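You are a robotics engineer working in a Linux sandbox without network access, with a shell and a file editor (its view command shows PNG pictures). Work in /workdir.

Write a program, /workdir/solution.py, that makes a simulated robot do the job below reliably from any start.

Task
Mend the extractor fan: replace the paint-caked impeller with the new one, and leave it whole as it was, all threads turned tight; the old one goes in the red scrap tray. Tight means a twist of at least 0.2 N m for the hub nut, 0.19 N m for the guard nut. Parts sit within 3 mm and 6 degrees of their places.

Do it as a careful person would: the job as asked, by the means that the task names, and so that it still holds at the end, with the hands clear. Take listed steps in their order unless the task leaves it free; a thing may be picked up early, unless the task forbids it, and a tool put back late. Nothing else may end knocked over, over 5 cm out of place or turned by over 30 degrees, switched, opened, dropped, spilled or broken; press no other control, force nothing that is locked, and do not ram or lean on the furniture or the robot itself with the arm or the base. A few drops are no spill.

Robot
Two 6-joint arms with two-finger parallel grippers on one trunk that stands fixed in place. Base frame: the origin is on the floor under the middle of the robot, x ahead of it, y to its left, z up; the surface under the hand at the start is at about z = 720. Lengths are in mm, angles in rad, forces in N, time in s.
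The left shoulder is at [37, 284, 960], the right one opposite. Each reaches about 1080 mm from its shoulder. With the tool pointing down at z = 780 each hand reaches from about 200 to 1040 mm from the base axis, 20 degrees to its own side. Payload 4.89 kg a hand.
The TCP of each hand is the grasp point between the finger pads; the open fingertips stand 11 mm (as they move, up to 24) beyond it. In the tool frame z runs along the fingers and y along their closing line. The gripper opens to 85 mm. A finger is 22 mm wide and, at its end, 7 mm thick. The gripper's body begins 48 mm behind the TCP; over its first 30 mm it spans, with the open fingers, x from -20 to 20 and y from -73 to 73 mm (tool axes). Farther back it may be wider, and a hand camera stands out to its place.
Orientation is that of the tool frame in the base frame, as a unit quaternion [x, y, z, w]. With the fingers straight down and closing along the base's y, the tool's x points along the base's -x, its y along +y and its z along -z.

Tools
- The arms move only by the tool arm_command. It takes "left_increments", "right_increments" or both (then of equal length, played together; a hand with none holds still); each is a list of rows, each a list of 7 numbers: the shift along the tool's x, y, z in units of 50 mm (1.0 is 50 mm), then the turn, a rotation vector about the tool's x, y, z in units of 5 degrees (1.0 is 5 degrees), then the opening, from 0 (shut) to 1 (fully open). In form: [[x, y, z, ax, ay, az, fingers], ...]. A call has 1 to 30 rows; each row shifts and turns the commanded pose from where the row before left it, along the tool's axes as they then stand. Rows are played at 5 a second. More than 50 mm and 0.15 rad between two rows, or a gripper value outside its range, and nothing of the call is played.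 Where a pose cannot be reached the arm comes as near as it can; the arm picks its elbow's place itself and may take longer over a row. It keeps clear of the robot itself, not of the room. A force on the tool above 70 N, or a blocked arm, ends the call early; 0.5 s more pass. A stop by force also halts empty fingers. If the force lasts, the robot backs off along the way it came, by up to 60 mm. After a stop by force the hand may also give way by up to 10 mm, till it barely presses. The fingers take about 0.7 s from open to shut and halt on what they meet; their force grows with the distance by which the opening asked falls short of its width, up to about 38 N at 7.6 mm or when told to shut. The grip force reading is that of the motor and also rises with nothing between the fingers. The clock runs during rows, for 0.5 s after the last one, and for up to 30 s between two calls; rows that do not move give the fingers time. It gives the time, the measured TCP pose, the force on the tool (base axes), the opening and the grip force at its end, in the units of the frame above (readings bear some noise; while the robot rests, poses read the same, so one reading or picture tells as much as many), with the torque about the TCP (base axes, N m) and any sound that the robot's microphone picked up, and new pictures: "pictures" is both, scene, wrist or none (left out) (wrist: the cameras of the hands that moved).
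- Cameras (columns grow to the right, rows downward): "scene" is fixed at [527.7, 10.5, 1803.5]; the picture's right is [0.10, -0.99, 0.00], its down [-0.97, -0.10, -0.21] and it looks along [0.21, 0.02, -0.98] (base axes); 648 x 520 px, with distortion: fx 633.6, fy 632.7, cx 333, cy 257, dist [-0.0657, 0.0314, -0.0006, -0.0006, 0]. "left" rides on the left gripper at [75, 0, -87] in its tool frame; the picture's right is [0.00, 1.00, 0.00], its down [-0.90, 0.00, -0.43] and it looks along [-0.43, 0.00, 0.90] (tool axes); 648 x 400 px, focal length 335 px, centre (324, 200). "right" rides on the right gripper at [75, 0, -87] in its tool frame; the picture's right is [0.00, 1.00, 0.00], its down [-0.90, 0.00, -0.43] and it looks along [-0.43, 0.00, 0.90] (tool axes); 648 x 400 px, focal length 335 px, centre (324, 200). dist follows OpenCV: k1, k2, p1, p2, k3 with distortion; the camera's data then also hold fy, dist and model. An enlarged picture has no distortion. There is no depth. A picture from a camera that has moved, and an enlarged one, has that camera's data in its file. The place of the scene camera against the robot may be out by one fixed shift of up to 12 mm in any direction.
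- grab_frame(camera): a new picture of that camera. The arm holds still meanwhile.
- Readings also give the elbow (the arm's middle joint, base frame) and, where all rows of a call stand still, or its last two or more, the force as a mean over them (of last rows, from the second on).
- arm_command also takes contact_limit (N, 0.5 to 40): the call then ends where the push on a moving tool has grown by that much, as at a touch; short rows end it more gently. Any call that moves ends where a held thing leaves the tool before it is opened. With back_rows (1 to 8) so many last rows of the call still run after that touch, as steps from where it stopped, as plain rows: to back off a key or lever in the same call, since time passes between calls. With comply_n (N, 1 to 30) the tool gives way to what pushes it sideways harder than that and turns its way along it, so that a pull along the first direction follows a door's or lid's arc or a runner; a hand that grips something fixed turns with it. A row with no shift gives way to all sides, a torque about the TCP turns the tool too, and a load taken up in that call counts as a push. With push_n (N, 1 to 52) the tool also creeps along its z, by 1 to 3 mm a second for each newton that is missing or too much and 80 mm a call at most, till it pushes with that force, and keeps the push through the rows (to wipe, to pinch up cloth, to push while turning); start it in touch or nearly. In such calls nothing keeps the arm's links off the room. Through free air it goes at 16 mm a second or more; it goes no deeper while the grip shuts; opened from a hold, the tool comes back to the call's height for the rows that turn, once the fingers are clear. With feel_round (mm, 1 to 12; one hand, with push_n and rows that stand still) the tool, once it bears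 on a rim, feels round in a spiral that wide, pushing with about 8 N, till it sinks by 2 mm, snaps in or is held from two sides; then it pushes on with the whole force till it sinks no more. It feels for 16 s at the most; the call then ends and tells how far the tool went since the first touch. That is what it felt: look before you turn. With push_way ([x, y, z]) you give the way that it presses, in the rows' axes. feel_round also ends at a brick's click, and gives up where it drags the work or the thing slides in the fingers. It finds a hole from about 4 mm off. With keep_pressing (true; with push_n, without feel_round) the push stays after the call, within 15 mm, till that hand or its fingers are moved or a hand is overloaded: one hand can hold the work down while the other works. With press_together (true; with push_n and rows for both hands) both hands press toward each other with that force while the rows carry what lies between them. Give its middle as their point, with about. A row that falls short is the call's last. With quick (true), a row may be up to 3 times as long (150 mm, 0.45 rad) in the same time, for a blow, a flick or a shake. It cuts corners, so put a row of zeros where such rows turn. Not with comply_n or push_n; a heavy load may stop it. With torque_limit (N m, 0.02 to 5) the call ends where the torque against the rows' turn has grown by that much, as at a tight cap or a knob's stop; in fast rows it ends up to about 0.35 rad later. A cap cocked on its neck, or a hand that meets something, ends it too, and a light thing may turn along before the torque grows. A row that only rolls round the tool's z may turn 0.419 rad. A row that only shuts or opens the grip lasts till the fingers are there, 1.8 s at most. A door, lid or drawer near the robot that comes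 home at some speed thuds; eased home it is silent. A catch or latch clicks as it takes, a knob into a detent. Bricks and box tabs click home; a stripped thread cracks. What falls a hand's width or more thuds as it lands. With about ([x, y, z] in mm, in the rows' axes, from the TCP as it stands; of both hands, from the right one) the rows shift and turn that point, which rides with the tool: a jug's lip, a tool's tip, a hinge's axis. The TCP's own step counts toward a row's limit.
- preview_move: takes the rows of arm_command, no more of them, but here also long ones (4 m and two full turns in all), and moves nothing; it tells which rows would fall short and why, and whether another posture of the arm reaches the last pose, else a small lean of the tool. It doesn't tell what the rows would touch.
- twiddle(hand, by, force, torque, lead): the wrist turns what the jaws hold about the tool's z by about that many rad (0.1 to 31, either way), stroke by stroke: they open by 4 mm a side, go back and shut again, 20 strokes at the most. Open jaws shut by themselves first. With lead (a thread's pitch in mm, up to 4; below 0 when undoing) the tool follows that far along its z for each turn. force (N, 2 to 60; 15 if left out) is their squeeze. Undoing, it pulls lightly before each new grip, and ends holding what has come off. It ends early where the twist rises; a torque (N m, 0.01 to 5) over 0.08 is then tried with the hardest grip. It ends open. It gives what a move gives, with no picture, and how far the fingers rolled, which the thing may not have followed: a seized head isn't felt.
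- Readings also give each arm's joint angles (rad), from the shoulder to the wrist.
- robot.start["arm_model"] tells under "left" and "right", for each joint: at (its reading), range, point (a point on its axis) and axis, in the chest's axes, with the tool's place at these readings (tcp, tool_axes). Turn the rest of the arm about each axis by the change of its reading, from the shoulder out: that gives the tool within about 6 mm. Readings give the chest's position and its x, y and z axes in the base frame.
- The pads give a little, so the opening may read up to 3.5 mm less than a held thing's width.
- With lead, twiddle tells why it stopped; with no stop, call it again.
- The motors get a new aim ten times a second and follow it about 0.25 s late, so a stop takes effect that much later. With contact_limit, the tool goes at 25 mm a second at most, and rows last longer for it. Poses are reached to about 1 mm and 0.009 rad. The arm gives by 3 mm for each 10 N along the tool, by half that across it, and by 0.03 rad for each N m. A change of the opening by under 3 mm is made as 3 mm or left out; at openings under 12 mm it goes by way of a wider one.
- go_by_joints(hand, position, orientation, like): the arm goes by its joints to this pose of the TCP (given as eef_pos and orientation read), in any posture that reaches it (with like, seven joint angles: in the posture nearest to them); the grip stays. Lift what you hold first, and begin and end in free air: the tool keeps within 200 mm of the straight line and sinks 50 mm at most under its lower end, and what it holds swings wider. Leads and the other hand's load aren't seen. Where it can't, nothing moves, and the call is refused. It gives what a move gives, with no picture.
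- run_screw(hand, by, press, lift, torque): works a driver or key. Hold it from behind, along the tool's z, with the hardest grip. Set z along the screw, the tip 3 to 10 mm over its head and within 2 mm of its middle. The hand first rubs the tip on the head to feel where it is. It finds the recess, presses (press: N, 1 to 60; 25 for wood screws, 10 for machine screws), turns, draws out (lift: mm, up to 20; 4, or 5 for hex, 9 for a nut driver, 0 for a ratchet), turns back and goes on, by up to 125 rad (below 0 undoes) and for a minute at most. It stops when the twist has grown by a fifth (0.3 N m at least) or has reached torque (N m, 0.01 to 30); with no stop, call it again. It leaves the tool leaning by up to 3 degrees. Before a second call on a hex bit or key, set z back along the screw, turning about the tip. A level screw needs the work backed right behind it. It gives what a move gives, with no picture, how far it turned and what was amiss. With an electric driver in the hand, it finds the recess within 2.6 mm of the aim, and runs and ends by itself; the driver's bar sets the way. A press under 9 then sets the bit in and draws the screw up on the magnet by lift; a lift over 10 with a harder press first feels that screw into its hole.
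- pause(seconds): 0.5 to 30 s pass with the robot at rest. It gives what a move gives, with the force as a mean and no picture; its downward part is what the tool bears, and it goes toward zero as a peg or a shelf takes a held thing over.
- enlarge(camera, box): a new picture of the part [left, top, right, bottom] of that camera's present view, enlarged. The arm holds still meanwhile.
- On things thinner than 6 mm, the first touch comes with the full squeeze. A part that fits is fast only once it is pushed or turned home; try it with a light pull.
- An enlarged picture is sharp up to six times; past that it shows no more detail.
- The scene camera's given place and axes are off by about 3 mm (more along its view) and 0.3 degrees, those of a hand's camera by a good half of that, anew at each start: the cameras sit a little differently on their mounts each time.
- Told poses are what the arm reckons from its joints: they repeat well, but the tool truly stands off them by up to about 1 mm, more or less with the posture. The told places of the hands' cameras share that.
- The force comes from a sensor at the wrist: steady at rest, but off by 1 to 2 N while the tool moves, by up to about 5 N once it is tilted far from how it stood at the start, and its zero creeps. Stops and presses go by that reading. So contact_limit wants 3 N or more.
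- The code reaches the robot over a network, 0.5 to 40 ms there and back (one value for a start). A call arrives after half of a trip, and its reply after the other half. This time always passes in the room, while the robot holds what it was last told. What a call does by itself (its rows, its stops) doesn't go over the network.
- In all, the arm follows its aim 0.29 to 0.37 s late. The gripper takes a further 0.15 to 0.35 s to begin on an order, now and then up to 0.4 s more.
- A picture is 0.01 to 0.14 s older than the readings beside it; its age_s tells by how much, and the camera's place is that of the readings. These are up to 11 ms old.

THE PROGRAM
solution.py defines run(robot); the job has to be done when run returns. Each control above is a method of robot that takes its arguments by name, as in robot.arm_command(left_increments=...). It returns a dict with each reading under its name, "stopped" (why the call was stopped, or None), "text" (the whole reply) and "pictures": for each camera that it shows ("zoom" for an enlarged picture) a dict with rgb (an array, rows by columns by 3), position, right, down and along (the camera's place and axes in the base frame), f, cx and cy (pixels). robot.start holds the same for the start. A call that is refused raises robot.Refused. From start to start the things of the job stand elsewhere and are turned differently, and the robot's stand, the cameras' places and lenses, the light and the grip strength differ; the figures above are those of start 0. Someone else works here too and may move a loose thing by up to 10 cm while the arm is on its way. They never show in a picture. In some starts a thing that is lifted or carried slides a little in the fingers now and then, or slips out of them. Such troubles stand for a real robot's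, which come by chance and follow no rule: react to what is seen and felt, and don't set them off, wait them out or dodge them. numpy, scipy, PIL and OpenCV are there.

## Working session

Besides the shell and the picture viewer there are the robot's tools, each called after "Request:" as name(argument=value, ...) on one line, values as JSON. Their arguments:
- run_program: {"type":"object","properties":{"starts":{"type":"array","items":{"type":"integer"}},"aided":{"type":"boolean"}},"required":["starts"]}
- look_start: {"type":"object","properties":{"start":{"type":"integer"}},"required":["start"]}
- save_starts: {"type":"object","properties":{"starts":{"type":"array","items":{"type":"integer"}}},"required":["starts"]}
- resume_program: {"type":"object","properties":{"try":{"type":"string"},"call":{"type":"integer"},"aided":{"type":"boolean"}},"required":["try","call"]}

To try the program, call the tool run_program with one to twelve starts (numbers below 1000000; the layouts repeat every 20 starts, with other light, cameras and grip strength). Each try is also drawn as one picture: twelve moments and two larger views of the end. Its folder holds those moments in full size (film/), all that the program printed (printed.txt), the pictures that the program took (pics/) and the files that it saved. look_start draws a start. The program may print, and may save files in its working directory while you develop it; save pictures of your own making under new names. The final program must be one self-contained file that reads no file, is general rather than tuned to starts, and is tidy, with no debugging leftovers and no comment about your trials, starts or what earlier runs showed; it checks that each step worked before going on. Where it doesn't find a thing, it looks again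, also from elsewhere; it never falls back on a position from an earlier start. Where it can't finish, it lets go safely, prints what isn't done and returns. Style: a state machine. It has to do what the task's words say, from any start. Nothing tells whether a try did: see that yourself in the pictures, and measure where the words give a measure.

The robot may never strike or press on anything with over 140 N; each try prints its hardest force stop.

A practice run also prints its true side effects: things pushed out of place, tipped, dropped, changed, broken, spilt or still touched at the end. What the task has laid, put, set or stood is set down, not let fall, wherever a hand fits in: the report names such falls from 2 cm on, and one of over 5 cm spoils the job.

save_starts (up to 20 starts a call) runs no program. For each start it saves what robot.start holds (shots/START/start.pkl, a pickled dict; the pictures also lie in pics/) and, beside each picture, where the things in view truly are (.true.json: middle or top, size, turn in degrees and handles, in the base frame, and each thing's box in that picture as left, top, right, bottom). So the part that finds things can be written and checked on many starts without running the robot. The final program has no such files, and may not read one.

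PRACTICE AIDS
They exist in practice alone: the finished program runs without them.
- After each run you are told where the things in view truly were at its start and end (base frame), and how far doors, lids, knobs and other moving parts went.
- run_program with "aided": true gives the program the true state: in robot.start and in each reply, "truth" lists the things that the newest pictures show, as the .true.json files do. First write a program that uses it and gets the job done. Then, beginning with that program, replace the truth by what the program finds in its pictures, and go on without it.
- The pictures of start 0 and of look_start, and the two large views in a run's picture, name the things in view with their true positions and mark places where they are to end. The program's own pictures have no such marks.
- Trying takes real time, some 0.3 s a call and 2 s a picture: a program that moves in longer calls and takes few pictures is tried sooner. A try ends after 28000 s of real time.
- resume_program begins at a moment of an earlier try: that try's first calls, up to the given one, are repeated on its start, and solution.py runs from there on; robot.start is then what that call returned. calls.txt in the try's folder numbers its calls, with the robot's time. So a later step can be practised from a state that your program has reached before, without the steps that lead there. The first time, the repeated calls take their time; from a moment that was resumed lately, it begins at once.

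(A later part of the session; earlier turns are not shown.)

Request:
run_program(starts=[0,3,7], aided=true)

```text
start 0: the program ran to its end; ended at 78 s after 68 calls; force stops 0; side effects: none; picture: runs/017_start0/film.png
truly, at the start (base frame, mm): new impeller middle [703.0, 179.0, 740.0], turned 105.0 degrees; fan guard middle [825.0, -95.0, 811.0], turned -90.0 degrees; hub nut middle [825.0, -95.0, 788.0], turned -90.0 degrees; guard nut middle [825.0, -9.0, 813.0], turned -90.0 degrees; guard nut middle [825.0, -181.0, 813.0], turned -90.0 degrees; paint-caked impeller middle [825.0, -98.0, 768.0], turned -90.0 degrees; fan scrap top [903.0, 251.0, 732.0], turned -90.0 degrees; fan housing middle [825.0, -95.0, 770.0], turned -90.0 degrees; red scrap tray middle [903.0, 251.0, 743.0], turned -90.0 degrees; extractor fan board middle [825.0, -95.0, 724.0], turned -90.0 degrees
truly, at the end (base frame, mm): new impeller middle [902.0, 254.0, 744.0], turned 105.0 degrees; fan guard middle [825.0, -95.0, 811.0], turned -90.0 degrees; guard nut middle [825.0, -9.0, 813.0], turned -90.0 degrees; guard nut middle [825.0, -181.0, 813.0], turned -90.0 degrees; paint-caked impeller middle [825.0, -98.0, 768.0], turned -90.0 degrees; fan scrap top [903.0, 251.0, 732.0], turned -90.0 degrees; fan housing middle [825.0, -95.0, 770.0], turned -90.0 degrees; extractor fan board middle [825.0, -95.0, 724.0], turned -90.0 degrees; red scrap tray middle [903.0, 251.0, 743.0], turned -90.0 degrees
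6 0.431 stopped in row 7 (right hand): the force on the tool changed
        T new impeller (575.0, -32.0, 732.0, 105.0, 0)
r grip t=52.3/61 [575.5 -35.7 758.2] e [-0.3 -0.4  0.1] [0. 0. 0.] F [0.2, 0.2, 0.8] Tz 0.0 gap 55.6 0.1 j6 0.431 
r move t=53.4/62 [575.2 -35.7 807.7] e [-0.6 -0.4 -0.4] [ 0.  -0.1  0. ] F [0.5, 0.0, 0.0] Tz -0.01 gap 55.6 0.1 j6 0.431 
r move t=56.4/64 [ 598.9 -329.9  900.3] e [-1.1  0.1  0.3] [ 0.  -0.1  0. ] F [-0.7, -0.1, -0.1] Tz -0.01 gap 55.6 0.0 j6 -0.08 
l move t=58.8/66 [541.5 -60.2 828.9] e [ 0.1 -0.8 -0.1] [0.  0.1 0.2] F [0.6, 0.3, -1.6] Tz 0.02 gap 59.9 0.1 j6 -1.777 
l move t=59.9/68 [574.7 -36.7 784.5] e [ 0.5 -0.2  0.5] [-0.   0.2  0.1] F [0.3, -0.8, -0.9] Tz 0.1 gap 59.9 0.0 j6 -1.85 
l move t=61.5/70 [574.7 -36.8 758.8] e [ 0.5 -0.3 -0.2] [-0.   0.1  0.1] F [0.1, -0.5, -1.4] Tz 0.07 gap 59.9 0.0 j6 -1.85 
l grip t=63.6/73 [574.7 -36.8 758.9] e [ 0.5 -0.3 -0.1] [-0.   0.1  0.1] F [0.1, -0.7, -1.1] Tz 0.08 gap 35.3 37.4 j6 -1.85 
l move t=64.6/75 [574.7 -36.4 779. ] e [0.5 0.1 0. ] [-0.   0.1  0.1] F [0.4, -0.5, -2.4] Tz 0.08 gap 35.3 37.5 j6 -1.85 
        T new impeller (575.0, -32.0, 752.0, 105.0, 0)
l move t=66.6/79 [575.1 220.8 779.1] e [ 0.1 -0.2  0.1] [-0.   0.1  0.1] F [0.4, -0.7, -2.4] Tz 0.09 gap 35.3 37.9 j6 -2.297 
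        T new impeller (576.0, 225.0, 752.0, 105.0, 0)
l move t=68.1/82 [723.4 251.  808.8] e [ 0.4 -0.  -0.2] [-0.   0.1  0.1] F [0.3, -0.4, -1.6] Tz 0.05 gap 35.3 37.8 j6 -2.428 
        T new impeller (724.0, 255.0, 782.0, 105.0, 0)
l move t=69.9/85 [900.8 250.2 807.7] e [-0.5  0.4 -1.3] [-0.   0.1  0.1] F [0.1, -1.1, -1.6] Tz 0.1 gap 35.3 37.7 j6 -2.471 
        T new impeller (902.0, 254.0, 781.0, 105.0, 0)
l move t=71.0/87 [901.1 250.1 780. ] e [-0.2  0.3 -1. ] [-0.   0.1  0.1] F [0.1, -0.7, -1.5] Tz 0.09 gap 35.3 37.2 j6 -2.471 
        T new impeller (902.0, 254.0, 753.0, 105.0, 0)
l move t=73.0/89 [900.9 250.3 771. ] e [-0.4  0.5  0. ] [-0.   0.1  0.1] F [0.0, -0.4, -0.8] Tz 0.09 gap 35.3 37.6 j6 -2.471 stopped in row 8 (left hand): the force on the tool changed 
        T new impeller (902.0, 254.0, 744.0, 105.0, 0)
l grip t=74.5/90 [900.9 250.3 771. ] e [-0.4  0.5  0. ] [-0.   0.1  0.1] F [0.8, -0.5, -1.2] Tz 0.11 gap 55.3 0.0 j6 -2.471 
l move t=75.5/90 [901.1 250.4 820.6] e [-0.2  0.6 -0.4] [-0.   0.1  0.1] F [0.1, -0.4, -1.6] Tz 0.05 gap 55.3 0.1 j6 -2.473 
l move t=78.3/94 [500.3 229.3 850. ] e [ 0.3 -0.7  0. ] [-0.  -0.1  0. ] F [0.7, -1.0, -2.1] Tz 0.12 gap 55.3 0.1 j6 -2.255

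start 3: the program ran to its end; ended at 79 s after 68 calls; force stops 0; side effects: none; picture: runs/017_start3/film.png
truly, at the start (base frame, mm): new impeller middle [647.0, 290.0, 738.0], turned 66.0 degrees; fan guard middle [825.0, -45.0, 811.0], turned -90.0 degrees; hub nut middle [825.0, -45.0, 788.0], turned -90.0 degrees; guard nut middle [825.0, 41.0, 813.0], turned -90.0 degrees; guard nut middle [825.0, -131.0, 813.0], turned -90.0 degrees; paint-caked impeller middle [825.0, -48.0, 768.0], turned -90.0 degrees; fan scrap top [903.0, 301.0, 732.0], turned -90.0 degrees; fan housing middle [825.0, -45.0, 770.0], turned -90.0 degrees; extractor fan board middle [825.0, -45.0, 724.0], turned -90.0 degrees
truly, at the end (base frame, mm): new impeller middle [906.0, 305.0, 744.0], turned 61.0 degrees; fan guard middle [825.0, -45.0, 811.0], turned -90.0 degrees; hub nut middle [825.0, -45.0, 788.0], turned -90.0 degrees; guard nut middle [825.0, 41.0, 813.0], turned -90.0 degrees; guard nut middle [825.0, -131.0, 813.0], turned -90.0 degrees; paint-caked impeller middle [825.0, -48.0, 768.0], turned -90.0 degrees; fan scrap top [903.0, 301.0, 732.0], turned -90.0 degrees; fan housing middle [825.0, -45.0, 770.0], turned -90.0 degrees; extractor fan board middle [825.0, -45.0, 724.0], turned -90.0 degrees; red scrap tray middle [903.0, 301.0, 743.0], turned -90.0 degrees
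T new impeller (576.0, 18.0, 732.0, 62.0, 0)
r grip t=52.4/64 [575.3  14.  757.3] e [ 0.9 -0.   0. ] [-0.1 -0.  -0.2] F [0.2, -0.3, 0.3] Tz 0.01 gap 55.2 0.0 j6 0.503 
        T new impeller (576.0, 17.0, 732.0, 62.0, 0)
r move t=53.5/65 [575.5  14.3 807.1] e [ 1.1  0.3 -0.2] [-0.1 -0.  -0.2] F [0.1, -0.1, -0.2] Tz 0.0 gap 55.2 0.0 j6 0.503 
r move t=56.0/67 [ 599.1 -330.6  900.6] e [-0.9 -0.6  0.6] [ 0.1  0.  -0.2] F [0.4, 0.2, -0.1] Tz -0.01 gap 55.2 0.1 j6 -0.08 
l move t=58.2/69 [540.  -11.  829.7] e [ 0.1 -0.9  0.7] [ 0.  -0.   0.2] F [1.1, 0.3, 0.8] Tz 0.05 gap 59.5 0.0 j6 -1.841 
l move t=59.4/71 [572.4  13.1 784.5] e [-0.3  0.3  0.5] [ 0.1 -0.   0.1] F [1.0, 0.1, 1.1] Tz 0.08 gap 59.5 0.1 j6 -1.918 
l move t=61.0/73 [573.   12.3 759.4] e [ 0.3 -0.5  0.4] [-0.1 -0.1  0.1] F [1.0, 1.1, 1.2] Tz 0.03 gap 59.5 0.1 j6 -1.918 
l grip t=63.2/75 [573.   12.3 759.4] e [ 0.3 -0.5  0.4] [-0.  -0.1  0. ] F [0.9, 1.3, 1.4] Tz 0.02 gap 35.6 43.6 j6 -1.918 
        T new impeller (577.0, 16.0, 732.0, 61.0, 0)
l move t=64.3/77 [572.7  12.6 779. ] e [ 0.  -0.2  0. ] [-0.  -0.1  0. ] F [1.3, 0.8, -0.1] Tz 0.04 gap 35.6 44.0 j6 -1.918 
        T new impeller (577.0, 17.0, 751.0, 61.0, 0)
l move t=66.4/80 [574.9 270.5 779.3] e [-0.1 -0.5  0.3] [-0.1 -0.1  0.1] F [1.1, 0.0, 0.2] Tz 0.11 gap 35.6 43.2 j6 -2.403 
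        T new impeller (579.0, 275.0, 752.0, 61.0, 0)
l move t=67.8/82 [723.3 301.2 809.6] e [0.3 0.2 0.6] [-0.1 -0.1  0.1] F [0.4, 0.3, 0.3] Tz 0.04 gap 35.6 43.8 j6 -2.51 
        T new impeller (727.0, 306.0, 782.0, 61.0, 0)
l move t=69.8/85 [900.7 300.  810. ] e [-0.6  0.2  1. ] [-0.1 -0.1  0.1] F [0.4, 1.0, 0.0] Tz -0.01 gap 35.6 43.9 j6 -2.536 
        T new impeller (905.0, 304.0, 782.0, 61.0, 0)
l move t=70.9/87 [901.6 300.3 781.5] e [0.3 0.5 0.5] [-0.1 -0.1  0.1] F [0.6, 0.4, 0.6] Tz 0.05 gap 35.6 43.4 j6 -2.536 
        T new impeller (905.0, 305.0, 754.0, 61.0, 0)
l move t=73.1/90 [901.7 300.4 771.4] e [0.4 0.6 0. ] [-0.  -0.1  0. ] F [1.6, 0.2, 1.2] Tz 0.1 gap 35.6 43.5 j6 -2.536 stopped in row 8 (left hand): the force on the tool changed 
        T new impeller (906.0, 305.0, 744.0, 61.0, 0)
l grip t=74.6/92 [901.7 300.4 771.5] e [0.4 0.6 0.1] [-0.  -0.1  0. ] F [1.0, 0.3, 0.8] Tz 0.08 gap 55.2 0.1 j6 -2.536 
l move t=75.7/93 [901.2 300.5 821.5] e [-0.1  0.7  0.1] [-0.  -0.1  0. ] F [1.1, 0.0, 0.7] Tz 0.1 gap 55.2 0.1 j6 -2.536 
l move t=78.6/95 [499.8 229.7 850.3] e [-0.2 -0.3  0.3] [-0.  -0.3  0.1] F [0.9, 1.1, 0.6] Tz 0.01 gap 55.2 0.1 j6 -2.255

start 7: the program ran to its end; ended at 82 s after 68 calls; force stops 0; side effects: none; picture: runs/017_start7/film.png
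truly, at the start (base frame, mm): new impeller middle [685.0, 230.0, 734.0], turned -98.0 degrees; fan guard middle [875.0, -145.0, 811.0], turned -90.0 degrees; hub nut middle [875.0, -145.0, 788.0], turned -90.0 degrees; guard nut middle [875.0, -59.0, 813.0], turned -90.0 degrees; guard nut middle [875.0, -231.0, 813.0], turned -90.0 degrees; paint-caked impeller middle [875.0, -148.0, 768.0], turned -90.0 degrees; fan scrap top [919.0, 84.0, 732.0], turned 46.0 degrees; fan housing middle [875.0, -145.0, 770.0], turned -90.0 degrees
truly, at the end (base frame, mm): new impeller middle [919.0, 79.0, 744.0], turned -98.0 degrees; fan guard middle [875.0, -145.0, 811.0], turned -90.0 degrees; hub nut middle [875.0, -145.0, 788.0], turned -90.0 degrees; guard nut middle [875.0, -59.0, 813.0], turned -90.0 degrees; guard nut middle [875.0, -231.0, 813.0], turned -90.0 degrees; paint-caked impeller middle [875.0, -148.0, 768.0], turned -90.0 degrees; fan scrap top [919.0, 84.0, 732.0], turned 46.0 degrees; fan housing middle [875.0, -145.0, 770.0], turned -90.0 degrees; extractor fan board middle [875.0, -145.0, 724.0], turned -90.0 degrees
on the tool changed
        T new impeller (625.0, -90.0, 732.0, -98.0, 0)
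r grip t=55.5/64 [625.4 -86.8 758.4] e [ 0.9 -0.2  0. ] [0. 0. 0.] F [0.5, 0.0, -0.5] Tz 0.01 gap 55.6 0.0 j6 0.326 
        T new impeller (624.0, -90.0, 732.0, -98.0, 0)
r move t=56.7/65 [625.6 -86.7 808.2] e [ 1.1 -0.1 -0.2] [0.1 0.  0. ] F [0.1, 0.7, -0.5] Tz -0.01 gap 55.6 0.1 j6 0.326 
r move t=59.7/67 [ 601.  -329.3  899.4] e [ 1.   0.7 -0.6] [0. 0. 0.] F [-0.3, -0.1, -0.6] Tz 0.0 gap 55.6 0.2 j6 -0.082 
l move t=62.5/70 [ 588.4 -112.5  829.8] e [-1.6 -1.7  0.8] [-0.  -0.  -0.1] F [1.2, -0.2, 0.5] Tz 0.05 gap 59.9 0.0 j6 -1.777 
l move t=63.6/73 [621.5 -88.9 785.3] e [-1.3 -1.1  1.3] [-0.1 -0.  -0.1] F [0.9, -0.7, 0.4] Tz 0.09 gap 59.9 0.1 j6 -1.843 
l move t=65.3/74 [621.7 -88.7 760.1] e [-1.1 -0.9  1.1] [-0.1 -0.  -0.1] F [1.2, -0.8, 0.8] Tz 0.11 gap 59.9 0.0 j6 -1.843 
l grip t=67.2/77 [621.6 -88.7 760.2] e [-1.2 -0.9  1.2] [-0.1 -0.  -0.1] F [0.9, -0.8, 1.0] Tz 0.09 gap 38.0 38.8 j6 -1.843 
l move t=68.3/79 [621.8 -88.5 779.9] e [-1.  -0.7  0.9] [-0.1 -0.  -0.1] F [1.2, -0.8, -0.7] Tz 0.11 gap 38.0 38.6 j6 -1.843 
        T new impeller (625.0, -90.0, 752.0, -98.0, 0)
l move t=69.8/81 [624.1  52.7 779.6] e [-0.9 -1.3  0.6] [-0.2  0.1 -0.1] F [0.9, -1.4, -0.5] Tz 0.13 gap 38.0 38.5 j6 -2.04 
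        T new impeller (627.0, 51.0, 751.0, -98.0, 0)
l move t=71.2/83 [737.9  82.3 809.7] e [-1.1 -1.7  0.7] [-0.2  0.1 -0.1] F [0.4, -1.2, -0.4] Tz 0.09 gap 38.0 38.5 j6 -2.18 
        T new impeller (741.0, 81.0, 781.0, -98.0, 0)
l move t=73.1/86 [916.1  80.7 809. ] e [-1.2 -2.1  0. ] [-0.2  0.1 -0.1] F [0.6, -0.5, -0.3] Tz 0.05 gap 38.0 38.6 j6 -2.274 
        T new impeller (919.0, 79.0, 781.0, -98.0, 0)
l move t=74.2/87 [915.9  80.7 781.5] e [-1.4 -2.1  0.5] [-0.1 -0.  -0.1] F [1.1, -1.1, 0.1] Tz 0.11 gap 38.0 38.9 j6 -2.274 
        T new impeller (919.0, 79.0, 753.0, -98.0, 0)
l move t=76.3/89 [915.8  80.4 772.4] e [-1.5 -2.4  0. ] [-0.1 -0.  -0.1] F [0.7, -1.1, 1.4] Tz 0.1 gap 38.0 39.1 j6 -2.274 stopped in row 8 (left hand): the force on the tool changed 
        T new impeller (919.0, 79.0, 744.0, -98.0, 0)
l grip t=77.6/91 [915.8  80.4 772.5] e [-1.5 -2.4  0.1] [-0.1 -0.  -0.1] F [0.6, -1.0, 0.5] Tz 0.08 gap 56.0 0.1 j6 -2.274 
l move t=78.7/91 [916.   80.5 822.3] e [-1.3 -2.3 -0.1] [-0.1 -0.  -0.1] F [0.9, -1.4, -0.4] Tz 0.12 gap 56.0 0.1 j6 -2.274 
l move t=81.8/94 [498.3 228.6 849.1] e [-1.7 -1.4 -0.9] [-0.2 -0.2 -0.2] F [1.3, -1.1, -0.3] Tz 0.12 gap 56.0 0.0 j6 -2.258
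```

Request:
run_program(starts=[21,22,24,25,26,28,29,30,31,32,35,37], aided=true)

```text
start 21: the program ran to its end; ended at 76 s after 68 calls; force stops 0; side effects: none; picture: runs/018_start21/film.png
truly, at the start (base frame, mm): new impeller middle [708.0, 250.0, 740.0], turned -173.0 degrees; fan guard middle [825.0, -45.0, 811.0], turned -90.0 degrees; hub nut middle [825.0, -45.0, 788.0], turned -90.0 degrees; guard nut middle [825.0, 41.0, 813.0], turned -90.0 degrees; guard nut middle [825.0, -131.0, 813.0], turned -90.0 degrees; paint-caked impeller middle [825.0, -48.0, 768.0], turned -90.0 degrees; fan scrap top [903.0, 301.0, 732.0], turned -90.0 degrees; red scrap tray middle [903.0, 301.0, 743.0], turned -90.0 degrees; fan housing middle [825.0, -45.0, 770.0], turned -90.0 degrees; extractor fan board middle [825.0, -45.0, 724.0], turned -90.0 degrees
truly, at the end (base frame, mm): new impeller middle [901.0, 299.0, 744.0], turned -172.0 degrees; fan guard middle [825.0, -45.0, 811.0], turned -90.0 degrees; hub nut middle [825.0, -45.0, 788.0], turned -90.0 degrees; guard nut middle [825.0, 41.0, 813.0], turned -90.0 degrees; guard nut middle [825.0, -131.0, 813.0], turned -90.0 degrees; paint-caked impeller middle [825.0, -48.0, 768.0], turned -90.0 degrees; fan scrap top [903.0, 301.0, 732.0], turned -90.0 degrees; fan housing middle [825.0, -45.0, 770.0], turned -90.0 degrees; extractor fan board middle [825.0, -45.0, 724.0], turned -90.0 degrees; red scrap tray middle [903.0, 301.0, 743.0], turned -90.0 degrees
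w impeller (572.0, 14.0, 732.0, -172.0, 0)
r grip t=51.5/57 [575.6  14.3 757.8] e [ 0.2 -0.2  0. ] [0. 0. 0.] F [-0.3, 0.4, -0.2] Tz 0.01 gap 55.4 0.1 j6 0.499 
r move t=52.5/58 [575.1  14.3 808.3] e [-0.3 -0.2  0.5] [0.1 0.  0. ] F [0.3, 0.4, -0.7] Tz -0.02 gap 55.4 0.0 j6 0.499 
r move t=54.9/59 [ 599.8 -330.8  900. ] e [-0.2 -0.8  0. ] [0.2 0.  0. ] F [-0.1, -0.1, -0.9] Tz -0.01 gap 55.4 0.1 j6 -0.086 
l move t=57.1/61 [541.  -10.7 828.6] e [ 0.1 -1.  -0.4] [ 0.1 -0.3 -0.1] F [-2.0, -1.7, -0.4] Tz 0.01 gap 59.8 0.0 j6 -1.847 
l move t=58.1/63 [573.7  12.5 784. ] e [ 0.1 -0.8  0. ] [ 0.  -0.2 -0.1] F [-2.3, -2.0, 0.4] Tz 0.02 gap 59.8 0.1 j6 -1.922 
l move t=59.7/64 [573.8  12.4 758.8] e [ 0.2 -0.9 -0.2] [-0.  -0.2  0. ] F [-1.6, -1.2, 0.0] Tz 0.01 gap 59.8 0.1 j6 -1.922 
l grip t=61.7/66 [573.9  12.4 759. ] e [ 0.3 -0.9  0. ] [ 0.  -0.3  0. ] F [-1.6, -0.6, 0.3] Tz -0.01 gap 36.0 42.2 j6 -1.922 
        T new impeller (573.0, 13.0, 732.0, -172.0, 0)
l move t=62.8/68 [573.9  12.5 779. ] e [ 0.3 -0.8  0. ] [-0.1 -0.2 -0. ] F [-2.1, -1.8, -0.8] Tz 0.01 gap 36.0 41.9 j6 -1.922 
        T new impeller (573.0, 14.0, 752.0, -172.0, 0)
l move t=64.8/70 [574.4 269.7 779.3] e [-0.6 -1.3  0.3] [-0.1 -0.2 -0. ] F [-3.1, -1.7, -0.5] Tz -0.03 gap 36.0 42.2 j6 -2.405 
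        T new impeller (574.0, 271.0, 752.0, -172.0, 0)
l move t=66.2/72 [723.2 299.9 809.6] e [ 0.2 -1.1  0.6] [ 0.  -0.3  0. ] F [-2.1, -2.0, 0.0] Tz 0.02 gap 36.0 41.8 j6 -2.512 
        T new impeller (722.0, 301.0, 782.0, -172.0, 0)
l move t=68.0/75 [901.  298.  810.2] e [-0.3 -1.8  1.2] [-0.1 -0.2 -0. ] F [-2.6, -1.4, 0.3] Tz -0.03 gap 36.0 42.1 j6 -2.536 
        T new impeller (900.0, 299.0, 783.0, -172.0, 0)
l move t=69.0/77 [902.1 298.1 781. ] e [ 0.8 -1.7  0. ] [ 0.  -0.3  0. ] F [-2.2, -1.3, -0.2] Tz -0.01 gap 36.0 41.7 j6 -2.536 
        T new impeller (901.0, 299.0, 754.0, -172.0, 0)
l move t=71.2/79 [902.1 298.  771.3] e [ 0.8 -1.8  0. ] [ 0.  -0.3  0. ] F [-2.9, -1.8, 0.7] Tz -0.01 gap 36.0 41.8 j6 -2.536 stopped in row 8 (left hand): the force on the tool changed 
        T new impeller (901.0, 299.0, 744.0, -172.0, 0)
l grip t=72.4/80 [902.1 298.  771.3] e [ 0.8 -1.8  0. ] [ 0.  -0.3  0. ] F [-2.9, -1.9, 0.1] Tz 0.01 gap 55.4 0.0 j6 -2.536 
l move t=73.4/81 [901.3 298.9 820.5] e [ 0.  -0.9 -0.8] [-0.1 -0.2 -0. ] F [-2.2, -2.1, 0.0] Tz 0.03 gap 55.4 0.1 j6 -2.536 
l move t=76.2/84 [499.9 228.3 848.7] e [-0.1 -1.7 -1.3] [-0.  -0.4 -0. ] F [-1.4, -1.0, 0.1] Tz 0.01 gap 55.4 0.1 j6 -2.257

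start 22: the program ran to its end; ended at 77 s after 68 calls; force stops 0; side effects: none; picture: runs/018_start22/film.png
truly, at the start (base frame, mm): new impeller middle [699.0, 166.0, 740.0], turned -53.0 degrees; fan guard middle [825.0, -95.0, 811.0], turned -90.0 degrees; hub nut middle [825.0, -95.0, 788.0], turned -90.0 degrees; guard nut middle [825.0, -9.0, 813.0], turned -90.0 degrees; guard nut middle [825.0, -181.0, 813.0], turned -90.0 degrees; paint-caked impeller middle [825.0, -98.0, 768.0], turned -90.0 degrees; fan scrap top [903.0, 251.0, 732.0], turned -90.0 degrees; fan housing middle [825.0, -95.0, 770.0], turned -90.0 degrees; extractor fan board middle [825.0, -95.0, 724.0], turned -90.0 degrees; red scrap tray middle [903.0, 251.0, 743.0], turned -90.0 degrees
truly, at the end (base frame, mm): new impeller middle [906.0, 248.0, 744.0], turned -54.0 degrees; fan guard middle [825.0, -95.0, 811.0], turned -90.0 degrees; hub nut middle [825.0, -95.0, 788.0], turned -90.0 degrees; guard nut middle [825.0, -9.0, 813.0], turned -90.0 degrees; guard nut middle [825.0, -181.0, 813.0], turned -90.0 degrees; paint-caked impeller middle [825.0, -98.0, 768.0], turned -90.0 degrees; fan scrap top [903.0, 251.0, 732.0], turned -90.0 degrees; fan housing middle [825.0, -95.0, 770.0], turned -90.0 degrees; extractor fan board middle [825.0, -95.0, 724.0], turned -90.0 degrees; red scrap tray middle [903.0, 251.0, 743.0], turned -90.0 degrees
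 on the tool changed
        T new impeller (578.0, -39.0, 732.0, -54.0, 0)
r grip t=51.1/53 [576.3 -35.6 757.4] e [ 0.3 -0.4  0. ] [ 0.1 -0.   0.1] F [0.3, 0.0, 0.0] Tz 0.01 gap 55.2 0.1 j6 0.429 
r move t=52.2/54 [575.8 -35.5 807.4] e [-0.2 -0.3  0. ] [ 0.1 -0.1  0.1] F [0.8, -0.2, -0.7] Tz -0.02 gap 55.2 0.1 j6 0.429 
r move t=54.4/55 [ 599.9 -329.6  900. ] e [-0.1  0.4 -0. ] [ 0.2 -0.1  0.1] F [0.2, 0.3, 0.0] Tz -0.01 gap 55.2 0.1 j6 -0.086 
l move t=57.0/57 [540.9 -59.9 828.4] e [-0.6  0.5 -0.6] [ 0.2 -0.1 -0. ] F [1.9, 1.3, 0.5] Tz 0.0 gap 59.6 0.0 j6 -1.78 
l move t=58.1/59 [574.3 -37.4 783. ] e [ 0.   0.1 -1. ] [ 0.2 -0.1 -0.2] F [1.5, 0.8, 0.6] Tz 0.01 gap 59.6 0.0 j6 -1.854 
l move t=59.7/60 [574.4 -37.6 758.5] e [ 0.1 -0.1 -0.5] [ 0.1 -0.1 -0.1] F [1.6, 1.4, 0.8] Tz -0.02 gap 59.6 0.1 j6 -1.854 
l grip t=61.5/62 [574.4 -37.7 758.6] e [ 0.1 -0.2 -0.4] [ 0.1 -0.1 -0.1] F [1.5, 1.6, 0.9] Tz -0.04 gap 38.1 40.6 j6 -1.854 
        T new impeller (578.0, -40.0, 732.0, -54.0, 0)
l move t=62.6/64 [574.1 -37.3 778.1] e [-0.2  0.2 -0.9] [ 0.1 -0.1 -0.1] F [1.8, 1.8, -0.7] Tz -0.04 gap 38.1 40.3 j6 -1.854 
        T new impeller (578.0, -39.0, 752.0, -54.0, 0)
l move t=64.6/67 [575.1 221.5 779.1] e [0.1 0.5 0.1] [ 0.1 -0.1 -0.1] F [1.7, 1.4, -0.4] Tz -0.01 gap 38.1 40.3 j6 -2.302 
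        T new impeller (579.0, 219.0, 752.0, -54.0, 0)
l move t=66.1/68 [723.4 251.  809.4] e [0.4 0.  0.4] [ 0.  -0.1 -0.1] F [1.9, 0.9, 0.0] Tz 0.04 gap 38.1 39.8 j6 -2.433 
        T new impeller (728.0, 249.0, 783.0, -54.0, 0)
l move t=67.9/71 [901.3 249.4 809.8] e [ 0.  -0.4  0.8] [ 0.  -0.1 -0.1] F [2.2, 0.9, -0.1] Tz 0.03 gap 38.1 40.2 j6 -2.477 
        T new impeller (905.0, 248.0, 783.0, -54.0, 0)
l move t=69.0/73 [901.4 249.6 782.2] e [ 0.1 -0.2  1.2] [ 0.1 -0.1 -0.1] F [2.0, 1.1, 0.1] Tz 0.04 gap 38.1 40.6 j6 -2.477 
        T new impeller (906.0, 248.0, 756.0, -54.0, 0)
l move t=71.2/75 [901.7 249.8 770.6] e [0.4 0.  0. ] [ 0.1 -0.1 -0.1] F [1.2, 1.2, 1.1] Tz -0.02 gap 38.1 40.0 j6 -2.477 stopped in row 9 (left hand): the force on the tool changed 
        T new impeller (906.0, 248.0, 744.0, -54.0, 0)
l grip t=72.7/76 [901.7 249.8 770.5] e [ 0.4  0.  -0.1] [ 0.1 -0.1 -0.1] F [1.7, 1.1, 0.5] Tz -0.01 gap 55.7 0.1 j6 -2.477 
l move t=73.7/77 [901.5 249.8 820. ] e [ 0.2  0.  -0.6] [ 0.1 -0.1 -0.1] F [2.2, 1.1, -0.2] Tz 0.02 gap 55.7 0.0 j6 -2.477 
l move t=76.5/79 [500.3 230.  848.2] e [ 0.3  0.  -1.8] [ 0.1 -0.3 -0.1] F [2.5, 0.7, 0.1] Tz 0.05 gap 55.7 0.0 j6 -2.262

start 24: the program ran to its end; ended at 82 s after 68 calls; force stops 0; side effects: none; picture: runs/018_start24/film.png
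truly, at the start (base frame, mm): new impeller middle [632.0, 289.0, 740.0], turned -125.0 degrees; fan guard middle [775.0, -145.0, 811.0], turned -90.0 degrees; hub nut middle [775.0, -145.0, 788.0], turned -90.0 degrees; guard nut middle [775.0, -59.0, 813.0], turned -90.0 degrees; guard nut middle [775.0, -231.0, 813.0], turned -90.0 degrees; paint-caked impeller middle [775.0, -148.0, 768.0], turned -90.0 degrees; fan scrap top [853.0, 201.0, 732.0], turned -90.0 degrees; fan housing middle [775.0, -145.0, 770.0], turned -90.0 degrees
truly, at the end (base frame, mm): new impeller middle [851.0, 198.0, 744.0], turned -124.0 degrees; fan guard middle [775.0, -145.0, 811.0], turned -90.0 degrees; hub nut middle [775.0, -145.0, 788.0], turned -90.0 degrees; guard nut middle [775.0, -59.0, 813.0], turned -90.0 degrees; guard nut middle [775.0, -231.0, 813.0], turned -90.0 degrees; paint-caked impeller middle [775.0, -148.0, 768.0], turned -90.0 degrees; fan scrap top [853.0, 201.0, 732.0], turned -90.0 degrees; fan housing middle [775.0, -145.0, 770.0], turned -90.0 degrees; extractor fan board middle [775.0, -145.0, 724.0], turned -90.0 degrees; red scrap tray middle [853.0, 201.0, 743.0], turned -90.0 degrees
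  T new impeller (524.0, -89.0, 732.0, -124.0, 0)
r grip t=55.8/60 [525.7 -86.4 757.3] e [-0.2 -0.2  0. ] [-0.2 -0.1 -0. ] F [-0.4, 0.2, 0.2] Tz 0.01 gap 55.1 0.3 j6 0.387 
r move t=56.9/61 [525.8 -86.  807.1] e [-0.1  0.2 -0.2] [-0.2 -0.2 -0. ] F [0.3, -0.2, -0.4] Tz -0.03 gap 55.1 0.1 j6 0.387 
r move t=59.0/62 [ 599.8 -329.7  901. ] e [-0.2  0.3  1. ] [-0.1 -0.1 -0. ] F [-0.9, 0.3, -0.4] Tz -0.01 gap 55.1 0.0 j6 -0.08 
l move t=61.7/64 [ 491.8 -110.5  827.7] e [ 0.4 -0.2 -1.3] [ 0.2 -0.2  0.1] F [-0.9, 0.8, 0.4] Tz -0.12 gap 59.7 0.1 j6 -1.648 
l move t=62.8/66 [524.8 -86.6 783.5] e [ 0.6  0.8 -0.5] [ 0.1 -0.   0.1] F [-0.7, 1.0, 0.3] Tz -0.1 gap 59.7 0.0 j6 -1.724 
l move t=64.5/67 [524.6 -87.  758.4] e [ 0.4  0.4 -0.6] [ 0.1 -0.3 -0.1] F [-1.2, 0.9, 0.7] Tz -0.11 gap 59.7 0.1 j6 -1.723 
l grip t=66.7/69 [524.6 -87.1 758.4] e [ 0.4  0.3 -0.6] [ 0.1 -0.3 -0.1] F [-0.9, 0.7, 0.6] Tz -0.09 gap 35.1 36.7 j6 -1.723 
l move t=67.8/71 [524.6 -87.1 778.5] e [ 0.4  0.3 -0.5] [ 0.1 -0.3 -0.1] F [-0.6, 0.6, -0.5] Tz -0.09 gap 35.1 36.4 j6 -1.723 
        T new impeller (524.0, -89.0, 752.0, -124.0, 0)
l move t=69.9/74 [525.3 171.2 778.8] e [ 0.3  0.2 -0.2] [-0.  -0.2  0. ] F [-0.6, 0.9, 0.1] Tz -0.08 gap 35.1 36.3 j6 -2.149 
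        T new impeller (524.0, 169.0, 752.0, -124.0, 0)
l move t=71.4/76 [673.3 201.4 809.3] e [0.3 0.4 0.3] [ 0.  -0.2 -0.1] F [-0.7, 1.2, 0.1] Tz -0.12 gap 35.1 36.0 j6 -2.323 
        T new impeller (672.0, 199.0, 783.0, -124.0, 0)
l move t=73.3/78 [851.2 200.2 809.3] e [-0.1  0.4  0.3] [ 0.  -0.2 -0.1] F [-1.0, 0.7, 0.1] Tz -0.11 gap 35.1 36.4 j6 -2.396 
        T new impeller (850.0, 198.0, 783.0, -124.0, 0)
        T new impeller (851.0, 198.0, 783.0, -124.0, 0)
l move t=74.4/80 [851.6 200.1 781.6] e [0.3 0.3 0.6] [ 0.1 -0.3 -0.1] F [-0.8, 1.0, 0.2] Tz -0.11 gap 35.1 36.5 j6 -2.396 
        T new impeller (851.0, 198.0, 755.0, -124.0, 0)
l move t=76.8/83 [851.4 200.2 770.4] e [0.1 0.4 0. ] [ 0.1 -0.3 -0.1] F [-0.5, 0.8, 1.3] Tz -0.08 gap 35.1 36.7 j6 -2.396 stopped in row 9 (left hand): the force on the tool changed 
        T new impeller (851.0, 198.0, 744.0, -124.0, 0)
l grip t=78.0/84 [851.4 200.3 770.4] e [0.1 0.5 0. ] [ 0.1 -0.3 -0.1] F [-0.6, 0.7, 0.5] Tz -0.06 gap 55.1 0.0 j6 -2.396 
l move t=79.2/85 [851.5 200.2 820.2] e [ 0.2  0.4 -0.2] [ 0.  -0.3  0. ] F [-1.3, 0.6, 0.3] Tz -0.13 gap 55.1 0.0 j6 -2.396 
l move t=81.7/88 [500.8 230.5 848.6] e [ 0.8  0.5 -1.4] [-0.  -0.4 -0. ] F [-0.5, 0.6, 1.1] Tz -0.06 gap 55.1 0.0 j6 -2.26

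start 25: the program ran to its end; ended at 83 s after 69 calls; force stops 0; side effects: none; picture: runs/018_start25/film.png
truly, at the start (base frame, mm): new impeller middle [630.0, 143.0, 740.0], turned 158.0 degrees; fan guard middle [775.0, -145.0, 811.0], turned -90.0 degrees; hub nut middle [775.0, -145.0, 788.0], turned -90.0 degrees; guard nut middle [775.0, -59.0, 813.0], turned -90.0 degrees; guard nut middle [775.0, -231.0, 813.0], turned -90.0 degrees; paint-caked impeller middle [775.0, -148.0, 768.0], turned -90.0 degrees; fan scrap top [853.0, 201.0, 732.0], turned -90.0 degrees; fan housing middle [775.0, -145.0, 770.0], turned -90.0 degrees; red scrap tray middle [853.0, 201.0, 743.0], turned -90.0 degrees
truly, at the end (base frame, mm): new impeller middle [505.0, -10.0, 732.0], turned 161.0 degrees; fan guard middle [775.0, -145.0, 811.0], turned -90.0 degrees; guard nut middle [775.0, -59.0, 813.0], turned -90.0 degrees; guard nut middle [775.0, -231.0, 813.0], turned -90.0 degrees; paint-caked impeller middle [775.0, -148.0, 768.0], turned -90.0 degrees; fan scrap top [853.0, 201.0, 732.0], turned -90.0 degrees; fan housing middle [775.0, -145.0, 770.0], turned -90.0 degrees; extractor fan board middle [775.0, -145.0, 724.0], turned -90.0 degrees; red scrap tray middle [853.0, 201.0, 743.0], turned -90.0 degrees
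ler (521.0, -85.0, 732.0, 158.0, 0)
r grip t=56.2/59 [524.  -85.8 757.8] e [-0.1 -0.3  0. ] [ 0.  -0.1 -0.1] F [0.2, 0.0, 0.2] Tz 0.02 gap 55.2 0.1 j6 0.389 
r move t=57.2/59 [523.5 -86.2 807.6] e [-0.6 -0.7 -0.2] [ 0.  -0.1 -0.1] F [0.0, -0.1, -0.2] Tz -0.01 gap 55.2 0.0 j6 0.389 
r move t=60.2/61 [ 599.  -329.5  901. ] e [-1.   0.5  1. ] [ 0.  -0.1 -0.1] F [0.1, 0.3, 0.1] Tz 0.0 gap 55.2 0.1 j6 -0.08 
l move t=62.9/64 [ 489.1 -109.4  828.5] e [-0.6  1.  -0.5] [ 0.3 -0.1  0.1] F [-0.1, 1.4, -1.4] Tz -0.11 gap 59.6 0.1 j6 -1.644 
l move t=64.0/66 [522.3 -86.8 783.5] e [-0.1  0.7 -0.5] [0.  0.1 0.1] F [0.2, 1.0, -0.7] Tz -0.07 gap 59.6 0.0 j6 -1.719 
        T new impeller (499.0, -16.0, 732.0, 161.0, 0)
MOVED LATE [-21.9  69.2   0. ]
l move t=65.1/66 [500.7 -17.7 784.1] e [0.2 0.6 0.1] [-0. -0. -0.] F [0.3, 1.2, -1.1] Tz -0.08 gap 59.6 0.0 j6 -1.784 
        T new impeller (492.0, 3.0, 732.0, 161.0, 0)
l move t=66.8/68 [500.7 -17.4 765. ] e [0.2 0.9 0. ] [0.3 0.  0.1] F [0.3, 1.1, 0.4] Tz -0.08 gap 59.6 0.3 j6 -1.78 stopped in row 5 (left hand): the force on the tool changed 
l grip t=68.2/70 [500.5 -18.3 769.2] e [0.  0.  4.2] [-0.2 -0.2  0.1] F [-0.6, 1.5, 8.6] Tz -0.09 gap 0.0 33.1 j6 -1.78 
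        T new impeller (506.0, -10.0, 732.0, 161.0, 0)
l move t=69.2/72 [500.2 -17.3 784.4] e [-0.3  1.   0. ] [-0.2  0.  -0. ] F [0.4, 1.1, -1.3] Tz -0.08 gap 0.0 25.0 j6 -1.782 stopped in row 2 (left hand): the held thing left the tool; 
        T new impeller (505.0, -10.0, 732.0, 161.0, 0)
l move t=70.9/73 [524.7 172.5 783.9] e [-0.3  1.5 -0.5] [-0.3  0.   0. ] F [0.5, 0.8, -1.1] Tz -0.04 gap 0.0 24.9 j6 -2.152 
l move t=72.3/74 [673.6 202.3 808.5] e [ 0.6  1.3 -0.5] [-0.3  0.1  0.1] F [0.3, 1.1, -1.0] Tz -0.08 gap 0.0 25.3 j6 -2.323 
l move t=74.2/76 [850.6 201.2 808.2] e [-0.7  1.4 -0.8] [-0.2  0.2 -0. ] F [0.1, 0.9, -0.9] Tz -0.08 gap 0.0 25.2 j6 -2.395 
l move t=75.3/77 [851.7 201.4 781.3] e [0.4 1.6 0.3] [-0.2 -0.1  0.1] F [0.0, 1.2, -0.7] Tz -0.07 gap 0.0 24.8 j6 -2.396 
l move t=78.0/79 [851.3 201.1 761.4] e [0.  1.3 0.4] [-0.2 -0.1  0.1] F [0.6, 1.4, -0.6] Tz -0.07 gap 0.0 25.1 j6 -2.396 
l grip t=79.5/80 [851.3 201.1 761.3] e [0.  1.3 0.3] [-0.2 -0.1  0.1] F [0.7, 1.4, -0.9] Tz -0.07 gap 55.2 0.0 j6 -2.396 
l move t=80.5/81 [851.1 201.3 810.8] e [-0.2  1.5 -0.2] [-0.2  0.  -0. ] F [0.7, 1.4, -1.3] Tz -0.08 gap 55.2 0.1 j6 -2.396 
l move t=83.0/82 [500.1 231.1 849.9] e [ 0.1  1.1 -0.1] [-0.2 -0.2 -0.1] F [0.2, 1.2, -1.2] Tz -0.08 gap 55.2 0.1 j6 -2.262

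start 26: the program ran to its end; ended at 80 s after 68 calls; force stops 0; side effects: none; picture: runs/018_start26/film.png
truly, at the start (base frame, mm): new impeller middle [639.0, 203.0, 740.0], turned 12.0 degrees; fan guard middle [775.0, -145.0, 811.0], turned -90.0 degrees; hub nut middle [775.0, -145.0, 788.0], turned -90.0 degrees; guard nut middle [775.0, -59.0, 813.0], turned -90.0 degrees; guard nut middle [775.0, -231.0, 813.0], turned -90.0 degrees; paint-caked impeller middle [775.0, -148.0, 768.0], turned -90.0 degrees; fan scrap top [853.0, 201.0, 732.0], turned -90.0 degrees; fan housing middle [775.0, -145.0, 770.0], turned -90.0 degrees; extractor fan board middle [775.0, -145.0, 724.0], turned -90.0 degrees; red scrap tray middle [853.0, 201.0, 743.0], turned -90.0 degrees
truly, at the end (base frame, mm): new impeller middle [856.0, 203.0, 744.0], turned 13.0 degrees; fan guard middle [775.0, -145.0, 811.0], turned -90.0 degrees; hub nut middle [775.0, -145.0, 788.0], turned -90.0 degrees; guard nut middle [775.0, -59.0, 813.0], turned -90.0 degrees; guard nut middle [775.0, -231.0, 813.0], turned -90.0 degrees; paint-caked impeller middle [775.0, -148.0, 768.0], turned -90.0 degrees; fan scrap top [853.0, 201.0, 732.0], turned -90.0 degrees; fan housing middle [775.0, -145.0, 770.0], turned -90.0 degrees; extractor fan board middle [775.0, -145.0, 724.0], turned -90.0 degrees; red scrap tray middle [853.0, 201.0, 743.0], turned -90.0 degrees
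 F [0.1, -0.2, 0.7] Tz 0.01 gap 36.8 48.9 j6 0.389 stopped in row 8 (right hand): the force on the tool changed
        T new impeller (528.0, -83.0, 732.0, 13.0, 0)
r grip t=53.8/56 [523.7 -83.6 757.5] e [-1.   0.1  0. ] [-0.  -0.1  0.1] F [0.2, -0.3, 0.3] Tz 0.02 gap 56.0 0.0 j6 0.389 
r move t=54.9/56 [523.7 -83.7 807.5] e [-1.  0.  0.] [-0.  -0.1  0.1] F [-0.6, -0.2, -0.2] Tz -0.01 gap 56.0 0.1 j6 0.389 
r move t=57.0/58 [ 599.9 -329.4  900.1] e [-0.1  0.6  0.1] [ 0.1 -0.1  0.1] F [-0.2, -0.2, 0.7] Tz 0.0 gap 56.0 0.2 j6 -0.084 
l move t=59.8/60 [ 490.8 -107.5  829. ] e [ 0.6  0.4 -0. ] [ 0.2 -0.2  0.2] F [0.4, 2.4, 2.1] Tz -0.12 gap 60.0 0.1 j6 -1.648 
l move t=61.0/63 [523.6 -84.2 784.3] e [0.6 0.8 0.3] [-0.  -0.2  0.1] F [0.4, 2.3, 2.3] Tz -0.11 gap 60.0 0.1 j6 -1.723 
l move t=62.8/64 [524. -84. 759.] e [1. 1. 0.] [-0.  -0.3  0.1] F [0.2, 2.1, 3.0] Tz -0.11 gap 60.0 0.1 j6 -1.723 
l grip t=64.8/66 [524. -84. 759.] e [1. 1. 0.] [-0.  -0.3  0.1] F [0.2, 2.1, 2.5] Tz -0.1 gap 35.2 48.0 j6 -1.723 
l move t=66.0/68 [523.5 -83.9 779. ] e [0.5 1.1 0. ] [-0.  -0.3  0.1] F [0.6, 1.8, 2.0] Tz -0.09 gap 35.2 47.5 j6 -1.723 
        T new impeller (528.0, -82.0, 752.0, 13.0, 0)
l move t=68.1/71 [525.4 172.2 779.1] e [0.4 1.2 0.1] [-0.  -0.3  0.1] F [0.7, 1.4, 1.5] Tz -0.05 gap 35.2 47.5 j6 -2.149 
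        T new impeller (529.0, 174.0, 752.0, 13.0, 0)
l move t=69.6/72 [673.5 202.4 809.7] e [0.5 1.4 0.7] [-0.  -0.3  0.1] F [-0.3, 1.9, 1.4] Tz -0.14 gap 35.2 47.6 j6 -2.323 
        T new impeller (677.0, 204.0, 783.0, 13.0, 0)
l move t=71.6/75 [851.9 201.7 810.4] e [0.6 1.9 1.4] [ 0.1 -0.2  0.1] F [0.0, 2.2, 1.7] Tz -0.13 gap 35.2 48.3 j6 -2.396 
        T new impeller (856.0, 203.0, 783.0, 13.0, 0)
l move t=72.8/78 [852.  201.5 782.3] e [0.7 1.7 1.3] [-0.  -0.3  0.1] F [-0.3, 1.7, 1.7] Tz -0.1 gap 35.2 48.1 j6 -2.396 
        T new impeller (856.0, 203.0, 755.0, 13.0, 0)
l move t=75.0/80 [851.9 201.6 771. ] e [0.6 1.8 0. ] [-0.  -0.3  0.2] F [0.9, 2.6, 3.7] Tz -0.12 gap 35.2 48.1 j6 -2.396 stopped in row 9 (left hand): the force on the tool changed 
        T new impeller (856.0, 203.0, 744.0, 13.0, 0)
l grip t=76.6/81 [851.9 201.6 771. ] e [0.6 1.8 0. ] [-0.  -0.3  0.1] F [0.7, 2.5, 2.6] Tz -0.11 gap 55.2 0.1 j6 -2.396 
l move t=77.7/82 [851.6 201.3 821.3] e [0.3 1.5 0.3] [-0.  -0.3  0.1] F [0.3, 2.4, 2.0] Tz -0.14 gap 55.2 0.0 j6 -2.396 
l move t=80.3/85 [499.9 230.2 848.6] e [-0.1  0.2 -1.4] [-0.1 -0.4  0.1] F [0.4, 2.1, 2.2] Tz -0.11 gap 55.2 0.1 j6 -2.257

start 28: the program ran to its end; ended at 81 s after 68 calls; force stops 0; side effects: none; picture: runs/018_start28/film.png
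truly, at the start (base frame, mm): new impeller middle [719.0, 132.0, 740.0], turned -103.0 degrees; fan guard middle [825.0, -95.0, 811.0], turned -90.0 degrees; hub nut middle [825.0, -95.0, 788.0], turned -90.0 degrees; guard nut middle [825.0, -9.0, 813.0], turned -90.0 degrees; guard nut middle [825.0, -181.0, 813.0], turned -90.0 degrees; paint-caked impeller middle [825.0, -98.0, 768.0], turned -90.0 degrees; fan scrap top [903.0, 251.0, 732.0], turned -90.0 degrees; red scrap tray middle [903.0, 251.0, 743.0], turned -90.0 degrees; fan housing middle [825.0, -95.0, 770.0], turned -90.0 degrees; extractor fan board middle [825.0, -95.0, 724.0], turned -90.0 degrees
truly, at the end (base frame, mm): new impeller middle [903.0, 247.0, 744.0], turned -104.0 degrees; fan guard middle [825.0, -95.0, 811.0], turned -90.0 degrees; hub nut middle [825.0, -95.0, 788.0], turned -90.0 degrees; guard nut middle [825.0, -9.0, 813.0], turned -90.0 degrees; guard nut middle [825.0, -181.0, 813.0], turned -90.0 degrees; paint-caked impeller middle [825.0, -98.0, 768.0], turned -90.0 degrees; fan scrap top [903.0, 251.0, 732.0], turned -90.0 degrees; fan housing middle [825.0, -95.0, 770.0], turned -90.0 degrees; extractor fan board middle [825.0, -95.0, 724.0], turned -90.0 degrees; red scrap tray middle [903.0, 251.0, 743.0], turned -90.0 degrees
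ght hand): the force on the tool changed
        T new impeller (576.0, -40.0, 732.0, -104.0, 0)
r grip t=55.1/61 [576.  -36.1 758. ] e [ 0.2 -0.4  0. ] [ 0.  -0.1  0. ] F [-0.3, 0.5, 0.4] Tz 0.01 gap 55.7 0.1 j6 0.429 
r move t=56.2/62 [575.3 -36.4 808.5] e [-0.5 -0.7  0.5] [ 0.1 -0.1  0. ] F [0.0, 0.1, -0.4] Tz -0.01 gap 55.7 0.1 j6 0.429 
r move t=58.6/64 [ 599.2 -330.5  899.9] e [-0.8 -0.5 -0.1] [ 0.1 -0.1  0. ] F [0.0, 0.5, -0.6] Tz 0.0 gap 55.7 0.0 j6 -0.084 
l move t=61.1/65 [541.9 -61.2 830.8] e [-0.4 -0.4  1.8] [-0.  -0.  -0.1] F [0.3, 0.7, -1.1] Tz -0.04 gap 59.6 0.0 j6 -1.778 
l move t=62.3/67 [574.9 -38.4 785.5] e [-0.2 -0.5  1.5] [-0.2  0.1 -0.1] F [-0.1, 0.5, -0.6] Tz -0.03 gap 59.6 0.0 j6 -1.852 
l move t=63.9/69 [575.1 -38.5 760.7] e [-0.  -0.6  1.7] [-0.1 -0.1 -0. ] F [-0.2, 0.7, -0.7] Tz -0.06 gap 59.6 0.1 j6 -1.852 
l grip t=65.9/70 [575.1 -38.6 760.9] e [-0.  -0.7  1.9] [-0.1 -0.1 -0. ] F [0.1, 0.5, -0.1] Tz -0.02 gap 38.0 47.8 j6 -1.852 
l move t=67.0/72 [575.  -38.4 780.3] e [-0.1 -0.5  1.3] [-0.1 -0.  -0.1] F [-0.4, 0.3, -2.0] Tz -0.04 gap 38.0 47.3 j6 -1.852 
        T new impeller (576.0, -40.0, 751.0, -104.0, 0)
l move t=69.1/75 [576.  220.8 779.8] e [ 1.  -0.2  0.8] [-0.3 -0.1 -0.1] F [0.1, 0.0, -1.5] Tz 0.01 gap 38.0 47.6 j6 -2.302 
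        T new impeller (578.0, 219.0, 751.0, -104.0, 0)
l move t=70.5/76 [724.5 250.5 809.9] e [ 1.5 -0.5  0.9] [-0.1 -0.1 -0. ] F [-0.5, 0.2, -1.6] Tz -0.04 gap 38.0 47.6 j6 -2.429 
        T new impeller (726.0, 249.0, 781.0, -104.0, 0)
l move t=72.4/79 [901.6 249.  809.9] e [ 0.3 -0.8  0.9] [-0.1 -0.1 -0. ] F [-0.4, 0.4, -1.4] Tz -0.04 gap 38.0 47.8 j6 -2.473 
        T new impeller (903.0, 247.0, 781.0, -104.0, 0)
l move t=73.5/81 [902.  248.8 782.7] e [ 0.7 -1.   1.7] [-0.1 -0.1 -0. ] F [0.0, 0.4, -0.9] Tz -0.01 gap 38.0 47.4 j6 -2.473 
        T new impeller (904.0, 247.0, 754.0, -104.0, 0)
l move t=75.5/83 [902.1 249.  772.6] e [ 0.8 -0.8  0. ] [-0.1 -0.1 -0. ] F [0.2, 0.4, 0.4] Tz -0.01 gap 38.0 47.6 j6 -2.473 stopped in row 8 (left hand): the force on the tool changed 
        T new impeller (903.0, 247.0, 744.0, -104.0, 0)
l grip t=76.8/84 [902.1 249.  772.6] e [ 0.8 -0.8  0. ] [-0.1 -0.1 -0. ] F [0.2, 0.6, -0.2] Tz -0.02 gap 55.7 0.1 j6 -2.473 
l move t=77.8/85 [901.9 249.  822.9] e [ 0.6 -0.8  0.3] [-0.3 -0.1 -0.1] F [0.1, 0.6, -1.1] Tz -0.03 gap 55.7 0.1 j6 -2.473 
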